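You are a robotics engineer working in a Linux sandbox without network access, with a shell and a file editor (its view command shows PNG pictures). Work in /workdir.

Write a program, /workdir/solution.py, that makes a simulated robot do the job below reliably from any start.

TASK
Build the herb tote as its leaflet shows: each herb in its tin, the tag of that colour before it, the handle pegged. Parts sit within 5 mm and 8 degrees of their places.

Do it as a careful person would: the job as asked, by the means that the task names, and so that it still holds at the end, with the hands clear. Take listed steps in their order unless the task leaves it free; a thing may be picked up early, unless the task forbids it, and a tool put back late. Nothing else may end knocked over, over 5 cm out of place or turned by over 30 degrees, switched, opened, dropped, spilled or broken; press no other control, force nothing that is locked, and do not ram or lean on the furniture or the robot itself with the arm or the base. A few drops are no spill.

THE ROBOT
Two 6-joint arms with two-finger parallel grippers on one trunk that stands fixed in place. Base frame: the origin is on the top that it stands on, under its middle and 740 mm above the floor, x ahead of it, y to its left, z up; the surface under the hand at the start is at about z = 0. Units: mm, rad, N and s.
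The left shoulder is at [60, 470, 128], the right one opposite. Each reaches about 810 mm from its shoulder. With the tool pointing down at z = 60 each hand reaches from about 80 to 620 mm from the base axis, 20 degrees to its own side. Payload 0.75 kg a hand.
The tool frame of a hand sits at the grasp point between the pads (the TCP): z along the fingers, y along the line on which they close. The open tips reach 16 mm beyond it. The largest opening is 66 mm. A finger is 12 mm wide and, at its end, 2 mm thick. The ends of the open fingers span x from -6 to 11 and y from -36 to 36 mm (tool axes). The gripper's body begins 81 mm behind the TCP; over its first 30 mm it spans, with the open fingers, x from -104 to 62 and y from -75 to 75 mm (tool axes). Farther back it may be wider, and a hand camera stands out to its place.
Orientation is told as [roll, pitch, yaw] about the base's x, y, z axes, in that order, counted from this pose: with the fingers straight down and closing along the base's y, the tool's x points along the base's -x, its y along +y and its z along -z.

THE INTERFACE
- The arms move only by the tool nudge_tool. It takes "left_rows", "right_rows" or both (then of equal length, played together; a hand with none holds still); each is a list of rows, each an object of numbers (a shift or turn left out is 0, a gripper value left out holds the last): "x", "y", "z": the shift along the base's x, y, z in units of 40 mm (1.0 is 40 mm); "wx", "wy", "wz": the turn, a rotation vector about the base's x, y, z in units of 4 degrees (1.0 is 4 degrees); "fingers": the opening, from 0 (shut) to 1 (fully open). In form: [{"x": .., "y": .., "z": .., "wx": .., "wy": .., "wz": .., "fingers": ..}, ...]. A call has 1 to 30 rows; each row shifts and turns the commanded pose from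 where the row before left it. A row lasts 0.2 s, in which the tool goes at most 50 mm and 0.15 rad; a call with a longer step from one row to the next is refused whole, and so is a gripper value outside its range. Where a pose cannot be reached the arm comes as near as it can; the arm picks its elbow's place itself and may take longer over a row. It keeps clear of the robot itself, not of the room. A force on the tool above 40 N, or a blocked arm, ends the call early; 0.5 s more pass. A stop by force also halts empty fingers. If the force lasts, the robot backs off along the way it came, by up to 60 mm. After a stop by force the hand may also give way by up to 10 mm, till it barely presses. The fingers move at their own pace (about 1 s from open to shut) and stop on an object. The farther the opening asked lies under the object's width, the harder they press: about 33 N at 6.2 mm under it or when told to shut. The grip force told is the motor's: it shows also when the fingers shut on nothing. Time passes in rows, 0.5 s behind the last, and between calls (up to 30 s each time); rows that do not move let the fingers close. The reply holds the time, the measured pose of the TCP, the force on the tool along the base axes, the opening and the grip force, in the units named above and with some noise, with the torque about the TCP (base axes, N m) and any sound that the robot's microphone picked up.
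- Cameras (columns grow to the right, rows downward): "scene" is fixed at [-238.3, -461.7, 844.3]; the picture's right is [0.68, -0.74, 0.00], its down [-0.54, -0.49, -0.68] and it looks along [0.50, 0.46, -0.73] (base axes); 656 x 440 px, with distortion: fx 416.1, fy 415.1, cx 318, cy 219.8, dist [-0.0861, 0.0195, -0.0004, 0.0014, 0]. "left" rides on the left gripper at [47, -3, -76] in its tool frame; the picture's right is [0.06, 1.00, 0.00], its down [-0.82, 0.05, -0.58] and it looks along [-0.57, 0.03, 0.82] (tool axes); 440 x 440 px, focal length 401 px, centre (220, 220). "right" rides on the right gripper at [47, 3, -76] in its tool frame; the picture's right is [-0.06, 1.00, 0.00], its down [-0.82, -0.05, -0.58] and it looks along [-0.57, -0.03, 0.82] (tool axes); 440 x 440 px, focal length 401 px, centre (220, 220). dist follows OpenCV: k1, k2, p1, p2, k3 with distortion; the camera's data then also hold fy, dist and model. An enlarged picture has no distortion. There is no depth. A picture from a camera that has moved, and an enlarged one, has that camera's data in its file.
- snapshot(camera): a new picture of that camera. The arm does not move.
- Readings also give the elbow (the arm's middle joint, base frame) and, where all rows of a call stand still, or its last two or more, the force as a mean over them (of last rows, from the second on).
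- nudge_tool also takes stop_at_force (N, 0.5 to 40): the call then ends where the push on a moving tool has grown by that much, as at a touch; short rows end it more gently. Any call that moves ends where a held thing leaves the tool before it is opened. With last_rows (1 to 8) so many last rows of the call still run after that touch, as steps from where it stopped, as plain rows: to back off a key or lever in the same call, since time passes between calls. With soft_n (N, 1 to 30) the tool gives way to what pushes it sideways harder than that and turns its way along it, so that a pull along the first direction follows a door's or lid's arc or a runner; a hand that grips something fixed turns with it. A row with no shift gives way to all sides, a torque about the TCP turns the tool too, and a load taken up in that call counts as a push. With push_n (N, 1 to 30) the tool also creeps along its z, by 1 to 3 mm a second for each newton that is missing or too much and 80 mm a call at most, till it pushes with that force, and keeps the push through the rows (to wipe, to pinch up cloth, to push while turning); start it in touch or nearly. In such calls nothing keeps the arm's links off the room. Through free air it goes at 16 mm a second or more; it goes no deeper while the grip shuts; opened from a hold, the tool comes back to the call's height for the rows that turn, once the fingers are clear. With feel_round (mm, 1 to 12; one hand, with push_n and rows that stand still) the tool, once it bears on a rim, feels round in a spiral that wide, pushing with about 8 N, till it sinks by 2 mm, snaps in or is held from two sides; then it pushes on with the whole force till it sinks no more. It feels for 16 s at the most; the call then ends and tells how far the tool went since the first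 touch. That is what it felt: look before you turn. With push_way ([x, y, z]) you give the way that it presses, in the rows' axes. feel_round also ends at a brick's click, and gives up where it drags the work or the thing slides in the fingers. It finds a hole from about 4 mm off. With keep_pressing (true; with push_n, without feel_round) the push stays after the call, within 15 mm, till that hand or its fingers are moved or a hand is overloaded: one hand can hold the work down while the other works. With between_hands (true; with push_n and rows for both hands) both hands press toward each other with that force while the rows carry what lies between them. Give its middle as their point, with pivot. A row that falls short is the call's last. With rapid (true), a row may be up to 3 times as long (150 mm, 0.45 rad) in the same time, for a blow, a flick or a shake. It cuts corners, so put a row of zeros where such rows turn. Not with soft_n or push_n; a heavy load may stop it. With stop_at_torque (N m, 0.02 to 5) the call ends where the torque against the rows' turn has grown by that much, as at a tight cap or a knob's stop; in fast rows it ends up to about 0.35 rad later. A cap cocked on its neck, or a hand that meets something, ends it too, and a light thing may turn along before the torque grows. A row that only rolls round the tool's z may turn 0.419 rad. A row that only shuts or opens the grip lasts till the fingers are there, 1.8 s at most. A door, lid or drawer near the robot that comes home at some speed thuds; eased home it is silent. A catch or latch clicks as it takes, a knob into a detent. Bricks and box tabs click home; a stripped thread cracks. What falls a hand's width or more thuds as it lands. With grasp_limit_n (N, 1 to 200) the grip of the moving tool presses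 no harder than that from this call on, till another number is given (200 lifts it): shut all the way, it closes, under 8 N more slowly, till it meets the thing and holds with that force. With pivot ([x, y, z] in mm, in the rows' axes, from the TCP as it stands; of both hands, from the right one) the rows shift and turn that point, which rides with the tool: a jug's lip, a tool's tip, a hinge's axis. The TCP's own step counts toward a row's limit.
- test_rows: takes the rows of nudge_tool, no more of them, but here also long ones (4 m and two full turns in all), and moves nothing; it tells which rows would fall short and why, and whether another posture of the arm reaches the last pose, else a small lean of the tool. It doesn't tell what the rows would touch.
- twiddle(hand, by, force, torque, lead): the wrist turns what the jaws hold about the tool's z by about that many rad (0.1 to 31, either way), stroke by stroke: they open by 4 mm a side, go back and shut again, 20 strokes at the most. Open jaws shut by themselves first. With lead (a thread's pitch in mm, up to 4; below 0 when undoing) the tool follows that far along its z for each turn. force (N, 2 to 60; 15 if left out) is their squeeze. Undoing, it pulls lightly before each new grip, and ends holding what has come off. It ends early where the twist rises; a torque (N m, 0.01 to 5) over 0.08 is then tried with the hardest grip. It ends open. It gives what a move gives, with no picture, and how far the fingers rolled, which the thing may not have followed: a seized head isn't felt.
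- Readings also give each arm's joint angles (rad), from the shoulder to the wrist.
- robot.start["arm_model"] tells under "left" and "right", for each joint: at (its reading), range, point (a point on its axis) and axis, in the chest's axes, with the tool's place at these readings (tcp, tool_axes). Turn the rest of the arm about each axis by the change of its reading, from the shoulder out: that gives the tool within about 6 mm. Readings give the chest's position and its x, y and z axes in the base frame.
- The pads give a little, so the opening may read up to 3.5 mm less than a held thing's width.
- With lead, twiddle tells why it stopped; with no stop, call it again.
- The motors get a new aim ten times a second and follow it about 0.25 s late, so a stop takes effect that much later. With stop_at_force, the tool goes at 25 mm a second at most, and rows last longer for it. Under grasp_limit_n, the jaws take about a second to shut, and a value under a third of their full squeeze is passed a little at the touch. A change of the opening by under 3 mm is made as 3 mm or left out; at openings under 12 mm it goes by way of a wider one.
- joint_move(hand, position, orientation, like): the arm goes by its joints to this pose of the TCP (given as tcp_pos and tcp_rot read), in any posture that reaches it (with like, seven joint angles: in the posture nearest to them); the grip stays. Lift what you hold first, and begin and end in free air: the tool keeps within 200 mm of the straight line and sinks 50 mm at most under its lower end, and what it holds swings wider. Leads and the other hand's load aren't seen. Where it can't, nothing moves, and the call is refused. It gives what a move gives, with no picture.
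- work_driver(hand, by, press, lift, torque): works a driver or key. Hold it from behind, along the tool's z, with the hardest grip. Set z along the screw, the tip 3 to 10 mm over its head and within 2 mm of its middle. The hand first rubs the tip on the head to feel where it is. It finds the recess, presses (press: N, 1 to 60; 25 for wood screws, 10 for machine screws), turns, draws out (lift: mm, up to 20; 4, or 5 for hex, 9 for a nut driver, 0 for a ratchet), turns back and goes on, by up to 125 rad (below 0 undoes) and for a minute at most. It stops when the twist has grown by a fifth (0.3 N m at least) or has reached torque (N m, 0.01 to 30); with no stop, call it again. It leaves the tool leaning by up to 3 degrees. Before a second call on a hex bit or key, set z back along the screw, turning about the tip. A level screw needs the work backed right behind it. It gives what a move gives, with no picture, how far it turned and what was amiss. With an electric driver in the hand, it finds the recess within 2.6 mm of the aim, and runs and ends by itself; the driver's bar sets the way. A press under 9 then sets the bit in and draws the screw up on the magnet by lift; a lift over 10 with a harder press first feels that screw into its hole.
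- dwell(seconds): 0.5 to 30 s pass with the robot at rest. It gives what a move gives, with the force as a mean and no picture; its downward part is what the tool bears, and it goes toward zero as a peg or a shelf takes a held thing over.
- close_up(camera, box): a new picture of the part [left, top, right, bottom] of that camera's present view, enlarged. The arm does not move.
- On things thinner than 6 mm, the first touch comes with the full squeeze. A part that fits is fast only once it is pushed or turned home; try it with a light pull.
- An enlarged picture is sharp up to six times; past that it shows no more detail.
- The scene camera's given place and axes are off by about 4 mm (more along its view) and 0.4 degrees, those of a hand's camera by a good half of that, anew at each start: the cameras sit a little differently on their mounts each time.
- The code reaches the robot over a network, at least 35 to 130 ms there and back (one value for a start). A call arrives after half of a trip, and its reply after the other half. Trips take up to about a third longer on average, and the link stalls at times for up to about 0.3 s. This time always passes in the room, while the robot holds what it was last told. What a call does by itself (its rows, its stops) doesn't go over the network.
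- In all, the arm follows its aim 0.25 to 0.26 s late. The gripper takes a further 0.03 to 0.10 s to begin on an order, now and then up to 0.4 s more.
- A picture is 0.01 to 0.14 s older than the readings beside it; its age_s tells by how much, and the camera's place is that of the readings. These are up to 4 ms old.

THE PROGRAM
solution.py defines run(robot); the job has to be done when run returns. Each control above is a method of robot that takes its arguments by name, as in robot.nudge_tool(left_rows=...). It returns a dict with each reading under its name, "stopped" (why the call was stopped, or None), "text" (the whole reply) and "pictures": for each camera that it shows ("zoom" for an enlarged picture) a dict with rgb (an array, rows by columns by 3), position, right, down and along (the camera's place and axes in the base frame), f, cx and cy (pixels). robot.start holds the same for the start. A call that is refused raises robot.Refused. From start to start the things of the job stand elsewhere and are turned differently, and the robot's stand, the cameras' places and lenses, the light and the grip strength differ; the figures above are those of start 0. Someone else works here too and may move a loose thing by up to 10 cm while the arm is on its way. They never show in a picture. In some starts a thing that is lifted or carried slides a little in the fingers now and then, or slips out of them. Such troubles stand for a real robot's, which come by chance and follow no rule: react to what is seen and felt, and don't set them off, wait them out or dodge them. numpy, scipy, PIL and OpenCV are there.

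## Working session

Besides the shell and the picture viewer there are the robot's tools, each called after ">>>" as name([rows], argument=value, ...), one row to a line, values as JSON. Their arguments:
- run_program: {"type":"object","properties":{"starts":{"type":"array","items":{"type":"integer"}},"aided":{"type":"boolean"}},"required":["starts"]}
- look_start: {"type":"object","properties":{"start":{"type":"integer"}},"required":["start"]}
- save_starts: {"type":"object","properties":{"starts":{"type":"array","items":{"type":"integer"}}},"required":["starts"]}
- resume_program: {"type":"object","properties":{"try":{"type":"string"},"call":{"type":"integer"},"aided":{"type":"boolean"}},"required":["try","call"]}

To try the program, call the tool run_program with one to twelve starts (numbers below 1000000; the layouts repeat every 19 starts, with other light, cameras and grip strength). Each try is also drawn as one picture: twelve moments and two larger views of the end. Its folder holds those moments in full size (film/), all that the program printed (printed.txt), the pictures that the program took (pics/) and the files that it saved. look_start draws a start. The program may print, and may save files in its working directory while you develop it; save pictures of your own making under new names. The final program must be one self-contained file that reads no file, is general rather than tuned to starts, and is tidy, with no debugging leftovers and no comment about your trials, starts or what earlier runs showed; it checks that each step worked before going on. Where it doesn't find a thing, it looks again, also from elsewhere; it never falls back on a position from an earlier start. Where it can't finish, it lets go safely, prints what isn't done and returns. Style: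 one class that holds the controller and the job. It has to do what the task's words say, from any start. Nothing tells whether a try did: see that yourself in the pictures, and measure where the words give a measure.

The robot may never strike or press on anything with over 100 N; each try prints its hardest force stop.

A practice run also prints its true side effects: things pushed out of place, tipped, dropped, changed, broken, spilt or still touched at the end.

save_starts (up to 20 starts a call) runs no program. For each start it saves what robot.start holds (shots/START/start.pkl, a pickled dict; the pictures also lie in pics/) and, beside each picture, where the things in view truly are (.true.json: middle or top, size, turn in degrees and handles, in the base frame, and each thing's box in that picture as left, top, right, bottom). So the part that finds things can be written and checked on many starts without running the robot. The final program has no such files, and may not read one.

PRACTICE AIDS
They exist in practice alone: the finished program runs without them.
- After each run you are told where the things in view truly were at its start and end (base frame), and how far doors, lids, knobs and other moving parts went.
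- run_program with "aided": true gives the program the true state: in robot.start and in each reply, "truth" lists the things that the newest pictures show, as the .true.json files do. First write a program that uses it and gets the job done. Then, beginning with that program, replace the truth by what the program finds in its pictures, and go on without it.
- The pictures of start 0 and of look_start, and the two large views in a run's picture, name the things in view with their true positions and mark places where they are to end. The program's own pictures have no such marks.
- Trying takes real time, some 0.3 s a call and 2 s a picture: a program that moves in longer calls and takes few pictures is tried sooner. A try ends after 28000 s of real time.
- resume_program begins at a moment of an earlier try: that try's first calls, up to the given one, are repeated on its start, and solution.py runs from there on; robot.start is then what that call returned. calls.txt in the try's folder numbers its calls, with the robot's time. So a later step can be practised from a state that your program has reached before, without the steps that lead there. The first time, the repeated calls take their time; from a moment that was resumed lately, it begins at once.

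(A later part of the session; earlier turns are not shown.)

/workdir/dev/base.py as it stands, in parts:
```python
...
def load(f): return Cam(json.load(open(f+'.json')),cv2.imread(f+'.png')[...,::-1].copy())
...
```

View /workdir/view/a.png

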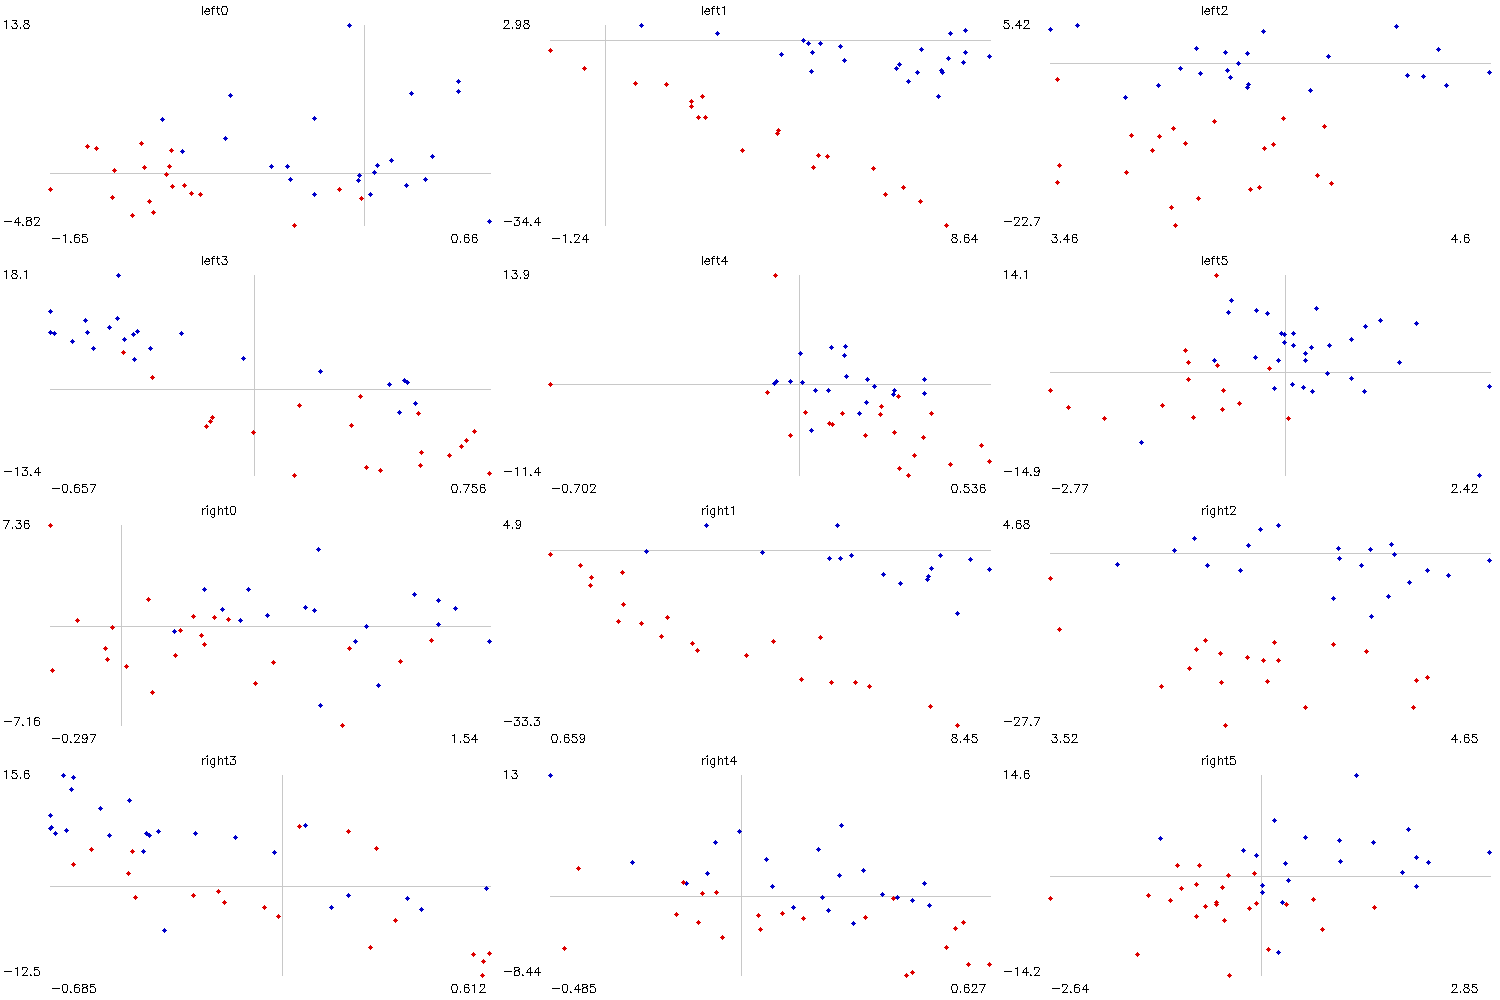

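```bash
cd /workdir; ls -la . dev runs shots | head -120; cat dev/base.py
```

```text
.:
total 40
drwxr-xr-x  8 agent agent 4096 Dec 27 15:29 .
drwxr-xr-x 22 root  root  4096 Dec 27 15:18 ..
drwxr-xr-x  3 agent agent 4096 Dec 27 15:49 dev
drwxr-xr-x  2 agent agent 4096 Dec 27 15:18 pics
drwxr-xr-x  8 agent agent 4096 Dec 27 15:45 runs
drwxr-xr-x 21 agent agent 4096 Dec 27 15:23 shots
-rw-r--r--  1 agent agent 2231 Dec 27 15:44 solution.py
drwxr-xr-x  3 agent agent 4096 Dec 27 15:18 start0
drwxr-xr-x  2 agent agent 4096 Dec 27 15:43 view

dev:
total 7984
drwxr-xr-x 3 agent agent    4096 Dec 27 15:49 .
drwxr-xr-x 8 agent agent    4096 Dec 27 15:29 ..
drwxr-xr-x 2 agent agent    4096 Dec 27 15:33 __pycache__
-rw-r--r-- 1 agent agent     813 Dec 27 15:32 an1.py
-rw-r--r-- 1 agent agent    2075 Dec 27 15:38 an2.py
-rw-r--r-- 1 agent agent    1864 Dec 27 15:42 an3.py
-rw-r--r-- 1 agent agent    1978 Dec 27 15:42 an4.py
-rw-r--r-- 1 agent agent    1389 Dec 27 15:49 an5.py
-rw-r--r-- 1 agent agent    6036 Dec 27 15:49 base.py
-rw-r--r-- 1 agent agent 2743077 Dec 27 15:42 leaf2_005_start24.pkl
-rw-r--r-- 1 agent agent 2523101 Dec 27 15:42 leaf2_005_start5.pkl
-rw-r--r-- 1 agent agent 1479402 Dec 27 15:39 leaf_005_start24.pkl
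-rw-r--r-- 1 agent agent 1371825 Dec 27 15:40 leaf_005_start5.pkl
-rw-r--r-- 1 agent agent     825 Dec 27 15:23 mont.py
-rw-r--r-- 1 agent agent    1099 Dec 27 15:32 plot.py
-rw-r--r-- 1 agent agent    2428 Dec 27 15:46 rect.py

runs:
total 32
drwxr-xr-x 8 agent agent 4096 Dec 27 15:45 .
drwxr-xr-x 8 agent agent 4096 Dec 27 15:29 ..
drwxr-xr-x 3 agent agent 4096 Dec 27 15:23 002_start1
drwxr-xr-x 4 agent agent 4096 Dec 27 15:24 003_start5
drwxr-xr-x 4 agent agent 4096 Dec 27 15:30 004_start5
drwxr-xr-x 4 agent agent 4096 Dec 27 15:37 005_start24
drwxr-xr-x 4 agent agent 4096 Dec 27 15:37 005_start5
drwxr-xr-x 4 agent agent 4096 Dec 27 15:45 006_start24

shots:
total 84
drwxr-xr-x 21 agent agent 4096 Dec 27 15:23 .
drwxr-xr-x  8 agent agent 4096 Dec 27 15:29 ..
drwxr-xr-x  3 agent agent 4096 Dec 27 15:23 0
drwxr-xr-x  3 agent agent 4096 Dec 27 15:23 1
drwxr-xr-x  3 agent agent 4096 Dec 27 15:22 10
drwxr-xr-x  3 agent agent 4096 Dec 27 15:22 11
drwxr-xr-x  3 agent agent 4096 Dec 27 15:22 12
drwxr-xr-x  3 agent agent 4096 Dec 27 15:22 13
drwxr-xr-x  3 agent agent 4096 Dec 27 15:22 14
drwxr-xr-x  3 agent agent 4096 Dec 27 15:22 15
drwxr-xr-x  3 agent agent 4096 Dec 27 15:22 16
drwxr-xr-x  3 agent agent 4096 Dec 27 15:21 17
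drwxr-xr-x  3 agent agent 4096 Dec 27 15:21 18
drwxr-xr-x  3 agent agent 4096 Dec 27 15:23 2
drwxr-xr-x  3 agent agent 4096 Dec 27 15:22 3
drwxr-xr-x  3 agent agent 4096 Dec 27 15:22 4
drwxr-xr-x  3 agent agent 4096 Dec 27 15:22 5
drwxr-xr-x  3 agent agent 4096 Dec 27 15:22 6
drwxr-xr-x  3 agent agent 4096 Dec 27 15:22 7
drwxr-xr-x  3 agent agent 4096 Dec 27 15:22 8
drwxr-xr-x  3 agent agent 4096 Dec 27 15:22 9
import numpy as np, pickle, time
from scipy.spatial.transform import Rotation as Rot
R0=np.diag([-1.,1.,-1.])
def rot_of(rpy): return Rot.from_euler('xyz',rpy).as_matrix()@R0
def rv(v): return Rot.from_rotvec(v).as_matrix()
def lg(R): return Rot.from_matrix(R).as_rotvec()
def Rz(a): return rv([0,0,a])
def Ry(a): return rv([0,a,0])
def Rx(a): return rv([a,0,0])
SH={'left':np.array([60.,470,128]),'right':np.array([60.,-470,128])}
class Rec:
    def __init__(s,robot):
        s.r=robot; s.log=[('start',{},robot.start,0)]; s.last=robot.start
        s.cmd={h:[np.array(robot.start[h+'_tcp_pos']),rot_of(robot.start[h+'_tcp_rot'])] for h in SH}
    def call(s,name,**k):
        t=time.time(); r=getattr(s.r,name)(**k)
        s.log.append((name,k,r,time.time()-t,{h:[c.copy() for c in s.cmd[h]] for h in SH}))
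        if 'left_tcp_pos' in r: s.last=r
        return r
    def pose(s,h): return np.array(s.last[h+'_tcp_pos']),rot_of(s.last[h+'_tcp_rot'])
    def goto(s,h,p,R=None,fingers=None,step=30,ang=0.12,wait=1,**k):
        p0,Rc=s.cmd[h]; p=np.array(p,float)
        if R is None: R=Rc
        w=lg(R@Rc.T); n=max(1,int(np.ceil(max(np.linalg.norm(p-p0)/step,np.linalg.norm(w)/ang))))
        d=(p-p0)/n/40; ww=np.degrees(w)/n/4
        row=dict(x=d[0],y=d[1],z=d[2],wx=ww[0],wy=ww[1],wz=ww[2])
        if fingers is not None: row['fingers']=fingers
        rows=[row]*n+[dict(x=0)]*wait
        s.cmd[h]=[p,R]
        for i in range(0,len(rows),30): r=s.call('nudge_tool',**{h+'_rows':rows[i:i+30]},**k)
        return r
    def save(s): pickle.dump(s.log,open('log.pkl','wb'))
SGN={'left':np.array([-1,1,1,-1,1,-1.]),'right':np.ones(6)}
LO=np.array([-3.054,-1.815,0.035,-3.054,-1.8326,-3.054]);HI=np.array([3.054,1.2217,3.1067,3.054,2.199,3.054])
L1=np.hypot(59.55,300);A1=np.arctan2(59.55,300);L2=300.;L3=199.8
def qread(r,h): return np.array(r[h+'_joint angles'])[[0,1,3,4,5,6]]*SGN[h]
def fk(h,q):
    A=Rz(q[0])@Ry(q[1]); e=SH[h]+A@[59.55,0,300]; B=A@Ry(q[2]); w=e+B@[0,0,L2]
    R=B@Rz(q[3])@Ry(q[4])@Rz(q[5]); return w+R[:,2]*L3,R
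def ik(h,p,R,like=None):
    w=p-R[:,2]*L3-SH[h]; q0=np.arctan2(w[1],w[0]); r=np.hypot(w[0],w[1]); d=np.linalg.norm(w)
    c=(d*d-L1*L1-L2*L2)/(2*L1*L2)
    if abs(c)>1: return None
    e=np.arccos(c); a=np.arctan2(r,w[2])-np.arctan2(L2*np.sin(e),L1+L2*np.cos(e))
    q1=a-A1; q2=e+A1
    M=(Rz(q0)@Ry(q1+q2)).T@R
    q4=np.arccos(np.clip(M[2,2],-1,1)); q3=np.arctan2(M[1,2],M[0,2]); q5=np.arctan2(M[2,1],-M[2,0])
    q=np.array([q0,q1,q2,q3,q4,q5])
    if like is not None:
        wr=lambda x:(x+np.pi)%(2*np.pi)-np.pi
        qq=np.array([q0,q1,q2,wr(q3+np.pi),-q4,wr(q5+np.pi)])
        if np.abs(qq-like).sum()<np.abs(q-like).sum(): q=qq
    return q
def frames(h,q):
    A0=Rz(q[0]);A=A0@Ry(q[1]); e=SH[h]+A@[59.55,0,300]; B=A@Ry(q[2]); w=e+B@[0,0,L2]
    C=B@Rz(q[3]);D=C@Ry(q[4]);R=D@Rz(q[5]); p=w+R[:,2]*L3
    return p,R,[SH[h],SH[h],e,w,w,w],[np.array([0,0,1.]),A[:,1],A[:,1],B[:,2],C[:,1],R[:,2]]
def jac(h,q):
    p,R,P,A=frames(h,q)
    return np.array([np.r_[np.cross(a,p-o)/1000,a] for o,a in zip(P,A)]).T
def tau(r,h):
    return -jac(h,qread(r,h)).T@np.r_[r[h+'_contact_force'],r[h+'_wrist_torque']]
import cv2, json
class Cam:
    def __init__(s,d,rgb=None):
        s.p=np.array(d['position'],float); R=np.array([d['right'],d['down'],d['along']],float).T
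        u,_,vt=np.linalg.svd(R); s.R=u@vt
        s.f=d['f']; s.fy=d.get('fy',s.f); s.c=np.array([d['cx'],d['cy']]); s.dist=np.array(d.get('dist',np.zeros(5)),float)
        s.rgb=d.get('rgb',rgb)
    @property
    def K(s): return np.array([[s.f,0,s.c[0]],[0,s.fy,s.c[1]],[0,0,1]])
    def proj(s,X):
        Y=(np.asarray(X,float)-s.p)@s.R; x=Y[...,0]/Y[...,2]; y=Y[...,1]/Y[...,2]
        k1,k2,p1,p2,k3=s.dist; r2=x*x+y*y; g=1+k1*r2+k2*r2*r2
        return np.stack([(x*g+2*p1*x*y+p2*(r2+2*x*x))*s.f+s.c[0],(y*g+p1*(r2+2*y*y)+2*p2*x*y)*s.fy+s.c[1]],-1)
    def ray(s,uv):
        uv=np.asarray(uv,float); n=cv2.undistortPoints(uv.reshape(-1,1,2),s.K,s.dist).reshape(uv.shape)
        d=np.concatenate([n,np.ones(n.shape[:-1]+(1,))],-1)@s.R.T
        return d/np.linalg.norm(d,axis=-1,keepdims=True)
    def onz(s,uv,z=0):
        d=s.ray(uv); return s.p+d*((z-s.p[2])/d[...,2])[...,None]
def load(f): return Cam(json.load(open(f+'.json')),cv2.imread(f+'.png')[...,::-1].copy())
def wr(x): return (x+np.pi)%(2*np.pi)-np.pi
def jmove(s,h,q,fingers=None,wait=1,step=35,ang=.12):
    q0=ik(h,*s.cmd[h],like=qread(s.last,h))
    n=1
    while True:
        P=[fk(h,q0+(q-q0)*k/n) for k in range(n+1)]
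        if all(np.linalg.norm(b[0]-a[0])<step and np.linalg.norm(lg(b[1]@a[1].T))<ang for a,b in zip(P,P[1:])): break
        n+=1
    rows=[]
    for a,b in zip(P,P[1:]):
        d=(b[0]-a[0])/40; w=np.degrees(lg(b[1]@a[1].T))/4
        rows.append(dict(x=d[0],y=d[1],z=d[2],wx=w[0],wy=w[1],wz=w[2]))
        if fingers is not None: rows[-1]['fingers']=fingers
    rows+=[dict(x=0)]*wait; s.cmd[h]=list(P[-1])
    for i in range(0,len(rows),30):
        r=s.call('nudge_tool',**{h+'_rows':rows[i:i+30]})
        if r['stopped'] or 'reach' in r['text']: print('!!',r['stopped'],[l for l in r['text'].split('\n') if 'reach' in l])
    return r
def camtool(h):
    g=1 if h=='left' else -1
    R=np.array([[.06*g,1,0],[-.82,.05*g,-.58],[-.57,.03*g,.82]]).T
    u,_,vt=np.linalg.svd(R); return np.array([47,-3*g,-76.]),u@vt
def lookat(h,eye,at,roll=0):
    eye=np.array(eye,float); a=np.array(at,float)-eye; a/=np.linalg.norm(a)
    o=eye-SH[h]; o[2]=0; o/=np.linalg.norm(o)
    d=o*0.7+np.array([0,0,.7]); d-=a*(d@a); d/=np.linalg.norm(d); d=rv(a*roll)@d
    Rc=np.array([np.cross(d,a),d,a]).T; t,Rt=camtool(h); R=Rc@Rt.T
    return eye-R@t,R
def okq(q,m=.06): return q is not None and np.all(q>LO+m) and np.all(q<HI-m) and q[2]>.45 and q[4]>.25
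def grav(h,q):
    p,R,P,A=frames(h,q); e=P[2];w=P[3]
    ms=[(0.8,P[1]+(e-P[1])*.7,1),(.32,e+(w-e)*.33,2),(.41,e+(w-e)*.8,3),(.9,w+R[:,2]*85-R[:,0]*12,5)]
    return np.array([sum(m*9.81*np.cross(c-P[j],[0,0,-1])@A[j]/1000 for m,c,k in ms if k>=j) for j in range(6)])
```

```bash
cd /workdir; cat dev/rect.py dev/mont.py dev/plot.py; cat solution.py; ls start0 start0/pics; cat start0/pics/000_scene.json
```

```text
import sys; sys.path.insert(0,'/workdir/dev')
from base import *
def rect(cams,o,ex,ey,u0,u1,v0,v1,s,grid=10,gamma=1):
    U,V=np.meshgrid(u0+np.arange(int((u1-u0)*s))/s,v1-np.arange(int((v1-v0)*s))/s)
    X=np.array(o,float)+U[...,None]*np.array(ex,float)+V[...,None]*np.array(ey,float)
    out=np.zeros(U.shape+(3,),np.uint8)
    for c in cams:
        uv=c.proj(X).astype(np.float32); H,W=c.rgb.shape[:2]
        m=(uv[...,0]>1)&(uv[...,0]<W-2)&(uv[...,1]>1)&(uv[...,1]<H-2)
        out[m]=cv2.remap(c.rgb,uv[...,0]-.5,uv[...,1]-.5,cv2.INTER_CUBIC)[m]
    out=(255*(out[...,::-1]/255)**gamma).astype(np.uint8); g=out.copy()
    for u in np.arange(np.ceil(u0/grid)*grid,u1,grid):
        x=int(round((u-u0)*s)); cv2.line(g,(x,0),(x,len(g)),(255,255,0),1)
    for v in np.arange(np.ceil(v0/grid)*grid,v1,grid):
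        y=int(round((v1-v)*s)); cv2.line(g,(0,y),(g.shape[1],y),(255,255,0),1)
    out=cv2.addWeighted(out,.7,g,.3,0); k=1 if grid*s>=28 else 2
    for u in np.arange(np.ceil(u0/grid/k)*grid*k,u1,grid*k): cv2.putText(out,'%g'%u,(int((u-u0)*s)-8,len(g)-3),0,.35,(0,255,255))
    for v in np.arange(np.ceil(v0/grid/k)*grid*k,v1,grid*k): cv2.putText(out,'%g'%v,(0,int((v1-v)*s)+4),0,.35,(0,255,255))
    return out
CAL={'left':[-0.96,0.39,-0.51,3.21,-0.83,0.36,-2.01,1.97,2.42,0.1,-0.13,0.36],'right':[-0.01,-0.01,0.16,0.58,-2.77,1.65,-0.37,0.43,0.74,-0.2,0.13,1.65]}
def truepose(r,h,cam=False):
    y=np.array(CAL[h]); pm=np.array(r[h+'_tcp_pos']);Rm=rot_of(r[h+'_tcp_rot'])
    p,R=fk(h,ik(h,pm,Rm)+np.radians(y[:6]))
    if cam: p=p+R@y[6:9]
    return p,R@rv(np.radians(y[9:12])),pm,Rm
def cams(run):
    L=pickle.load(open(f'/workdir/runs/{run}/log.pkl','rb')); out=[]
    for e in L[1:]:
        for k,d in e[2].get('pictures',{}).items():
            c=Cam(d); h=e[1]['camera']; c.r=e[2] if 'left_tcp_pos' in e[2] else last
            if h!='scene':
                p,R,pm,Rm=truepose(c.r,h,True); dR=R@Rm.T; c.p=p+dR@(c.p-pm); c.R=dR@c.R
            out.append(c)
        if 'left_tcp_pos' in e[2]: last=e[2]
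    import glob
    names=sorted(glob.glob(f'/workdir/runs/{run}/pics/*.png'))[3:]
    return {int(n.split('/')[-1][:3]):c for n,c in zip(names,out)}
def hcat(ims):
    h=max(i.shape[0] for i in ims); return np.hstack([np.pad(i,((0,h-i.shape[0]),(0,4),(0,0))) for i in ims])
def vcat(ims):
    w=max(i.shape[1] for i in ims); return np.vstack([np.pad(i,((0,4),(0,w-i.shape[1]),(0,0))) for i in ims])
import cv2,sys,numpy as np
def mont(files,cols,out,scale=1.0,labels=None):
    ims=[cv2.imread(f) if isinstance(f,str) else f for f in files]
    h=max(i.shape[0] for i in ims); w=max(i.shape[1] for i in ims)
    rows=(len(ims)+cols-1)//cols
    M=np.zeros((rows*h,cols*w,3),np.uint8)
    for k,i in enumerate(ims):
        i=i.copy()
        lab=labels[k] if labels else (files[k].split('/')[-1] if isinstance(files[k],str) else str(k))
        cv2.putText(i,lab,(4,14),cv2.FONT_HERSHEY_SIMPLEX,0.45,(0,255,255),1)
        M[k//cols*h:k//cols*h+i.shape[0],k%cols*w:k%cols*w+i.shape[1]]=i
    if scale!=1: M=cv2.resize(M,None,fx=scale,fy=scale,interpolation=cv2.INTER_AREA if scale<1 else cv2.INTER_CUBIC)
    cv2.imwrite(out,M)
if __name__=='__main__':
    mont(sys.argv[4:],int(sys.argv[2]),sys.argv[1],float(sys.argv[3]))
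import cv2,numpy as np
def plots(series,out,cols=3,w=500,h=330):
    ims=[]
    for name,sets in series:
        im=np.full((h,w,3),255,np.uint8)
        X=np.concatenate([s[0] for s in sets]);Y=np.concatenate([s[1] for s in sets])
        x0,x1,y0,y1=X.min(),X.max()+1e-9,Y.min(),Y.max()+1e-9
        f=lambda x,y:(int(50+(x-x0)/(x1-x0)*(w-60)),int(h-25-(y-y0)/(y1-y0)*(h-50)))
        if y0<0<y1: cv2.line(im,f(x0,0),f(x1,0),(200,200,200))
        if x0<0<x1: cv2.line(im,f(0,y0),f(0,y1),(200,200,200))
        for s,c in zip(sets,[(200,0,0),(0,0,220),(0,150,0),(0,0,0),(200,0,200),(0,150,200)]):
            pts=[f(x,y) for x,y in zip(s[0],s[1])]
            for p in pts: cv2.circle(im,p,2,c,-1)
            if len(s)>2: cv2.polylines(im,[np.array(pts)],False,c,1)
        T=lambda t,p:cv2.putText(im,t,p,0,0.4,(0,0,0),1)
        T(name,(200,14));T('%.3g'%y1,(2,28));T('%.3g'%y0,(2,h-25));T('%.3g'%x0,(50,h-8));T('%.3g'%x1,(w-50,h-8))
        ims.append(im)
    while len(ims)%cols: ims.append(ims[0]*0)
    cv2.imwrite(out,np.vstack([np.hstack(ims[i:i+cols]) for i in range(0,len(ims),cols)]))
import sys; sys.path.insert(0,'/workdir/dev')
from base import *
OFF={'left':np.radians([-.97,.38,-.52,3.22,-.82,.72]),'right':np.radians([0,0,.1,.6,-2.75,3.3])}
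def run(robot):
    s=Rec(robot)
    park={'left':np.array([.5,-.5,1.6,0,1.7,0]),'right':np.array([-.3,-.5,1.6,0,1.7,0])}
    for h in SH: s.goto(h,s.cmd[h][0]+[0,0,60]); jmove(s,h,park[h])
    def pics(h,tag,zs=(3,)):
        s.call('snapshot',camera=h); print(tag,sum(len(e[2].get('pictures',[]))>0 for e in s.log)-1)
        for z in zs:
            w=int(220/z); s.call('close_up',camera=h,box=[220-w,220-w,220+w,220+w])
    def view(h,eye,at,tag,zs=(3,),roll=0):
        q=ik(h,*lookat(h,eye,at,roll))
        if not okq(q): print('no',tag,q); return
        p,R=fk(h,q); up=ik(h,p+[0,0,max(0,300-p[2])],R)
        if okq(up): jmove(s,h,up-OFF[h])
        jmove(s,h,q-OFF[h]); pics(h,tag,zs)
        if okq(up): jmove(s,h,up-OFF[h])
    h='left'
    view(h,[270,435,280],[269,435,16],'holder',(2,))
    view(h,[290,255,260],[307,258,36],'slot',(2,4))
    view(h,[280,150,330],[299,104,20],'floor',())
    view(h,[200,327,220],[200,327,10],'blue tag top',(3,))
    view(h,[400,255,240],[415,260,22],'slat end',(3,))
    view(h,[450,265,260],[495,265,33],'handle end',(4,))
    view(h,[430,440,420],[469,470,100],'stand',(2,))
    view(h,[400,200,330],[469,445,130],'board',(2,),roll=0)
    view(h,[270,580,220],[319,579,10],'pink',(3,))
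    jmove(s,h,park[h])
    h='right'
    view(h,[380,-70,290],[469,445,130],'board far',(2,4))
    view(h,[244,-135,290],[244,-135,80],'tin',(3,))
    view(h,[330,-320,330],[366,-320,100],'chive',(2,))
    view(h,[250,-100,230],[415,260,22],'slat side',(2,4))
    jmove(s,h,park[h])
    for tag,R in (('yz',Rz(0)),('xz',Rz(np.pi/2)),('xz2',Rz(-np.pi/2))):
        pass
    q=ik('right',*lookat('right',[330,-200,400],[330,250,400])); print(q); jmove(s,'right',q-OFF['right'])
    for tag,a,f in (('g0',0,1),('g90',-np.pi/2,1),('g90c',-np.pi/2,0),('g90h',-np.pi/2,.3),('g-90',np.pi/2,1)):
        ql=ik('left',np.array([330,230,320.]),Rz(a)@R0); jmove(s,'left',ql-OFF['left'],fingers=f,wait=6)
        pics('right',tag,(2,)); s.call('close_up',camera='right',box=[170,220,270,320]); s.call('snapshot',camera='left')
    s.save()
start0:
pics

start0/pics:
000_left.json
000_left.png
000_right.json
000_right.png
000_scene.json
000_scene.png
{"position": [-238.3, -461.7, 844.3], "right": [0.6777, -0.7353, 0.0], "down": [-0.5368, -0.4948, -0.6834], "along": [0.5025, 0.4631, -0.7301], "f": 416.1, "cx": 318.0, "cy": 219.8, "fy": 415.1, "dist": [-0.0861, 0.0195, -0.0004, 0.0014, 0], "model": "radial", "age_s": 0.103}
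```

View /workdir/start0/pics/000_scene.png

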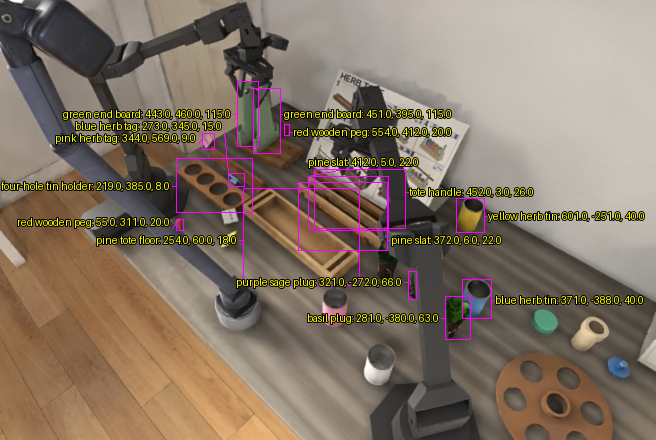

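```bash
cd /workdir; ls view | head -80; ls runs/003_start5/pics | head -40; python3 - <<'E'
import json,glob
for s in range(19):
    d={}
    for f in glob.glob(f'shots/{s}/pics/*.true.json'):
        t=json.load(open(f))
        if s==0 and 'scene' in f: print(json.dumps(t)[:1500])
E
```

```text
a.png
a005_start24.png
a005_start5.png
b.png
leaf.png
scenes0.png
scenes1.png
scenes2.png
scenes3.png
000_left.json
000_left.png
000_right.json
000_right.png
000_scene.json
000_scene.png
001_zoom.json
001_zoom.png
002_zoom.json
002_zoom.png
003_zoom.json
003_zoom.png
004_zoom.json
004_zoom.png
005_zoom.json
005_zoom.png
006_zoom.json
006_zoom.png
007_zoom.json
007_zoom.png
008_zoom.json
008_zoom.png
009_zoom.json
009_zoom.png
{"time_s": 0.0, "things": [{"name": "pine tote floor", "centre": [254.0, 60.0, 18.0], "size": [340.0, 100.0, 36.0], "yaw": -92.0, "tilt": 0, "foot_top_z": [0.0, 36.0], "box": [243, 188, 359, 285]}, {"name": "four-hole tin holder", "centre": [219.0, 385.0, 8.0], "size": [263.0, 82.0, 16.0], "yaw": -90.0, "tilt": 0, "foot_top_z": [0.0, 16.0], "box": [176, 158, 252, 212]}, {"name": "green end board", "centre": [443.0, 460.0, 115.0], "size": [12.0, 112.0, 220.0], "yaw": -83.0, "tilt": 0, "foot_top_z": [5.0, 225.0], "box": [237, 81, 258, 146]}, {"name": "pine slat", "centre": [372.0, 6.0, 22.0], "size": [344.0, 8.0, 34.0], "yaw": -92.0, "tilt": 0, "foot_top_z": [5.0, 39.0], "box": [298, 182, 387, 250]}, {"name": "pink herb tag", "centre": [344.0, 569.0, 9.0], "size": [44.0, 16.0, 38.0], "yaw": 72.0, "tilt": 132, "foot_top_z": [-9.0, 28.0], "box": [202, 133, 214, 149]}, {"name": "green end board", "centre": [451.0, 395.0, 115.0], "size": [12.0, 112.0, 220.0], "yaw": -83.0, "tilt": 0, "foot_top_z": [5.0, 225.0], "box": [253, 88, 280, 153]}, {"name": "pine slat",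 "centre": [412.0, 5.0, 22.0], "size": [344.0, 8.0, 34.0], "yaw": -92.0, "tilt": 0, "foot_top_z": [5.0, 39.0], "box": [308, 176, 388, 230]}, {"name": "chive plug", "centre": [403.0, -223.0, 74.0], "size": [44.0, 44.0, 148.0], "yaw": -104.0, "tilt": 0, "foot_top_z": [0.0, 148.0]}, {"name": "basil plug", "centre": [281.0, -380.0, 63.0], "size": [48.0, 48.0, 126.0], "yaw": 11.0, "tilt": 0, "foot_top_z": [0.0, 126.0], "box": [445
```

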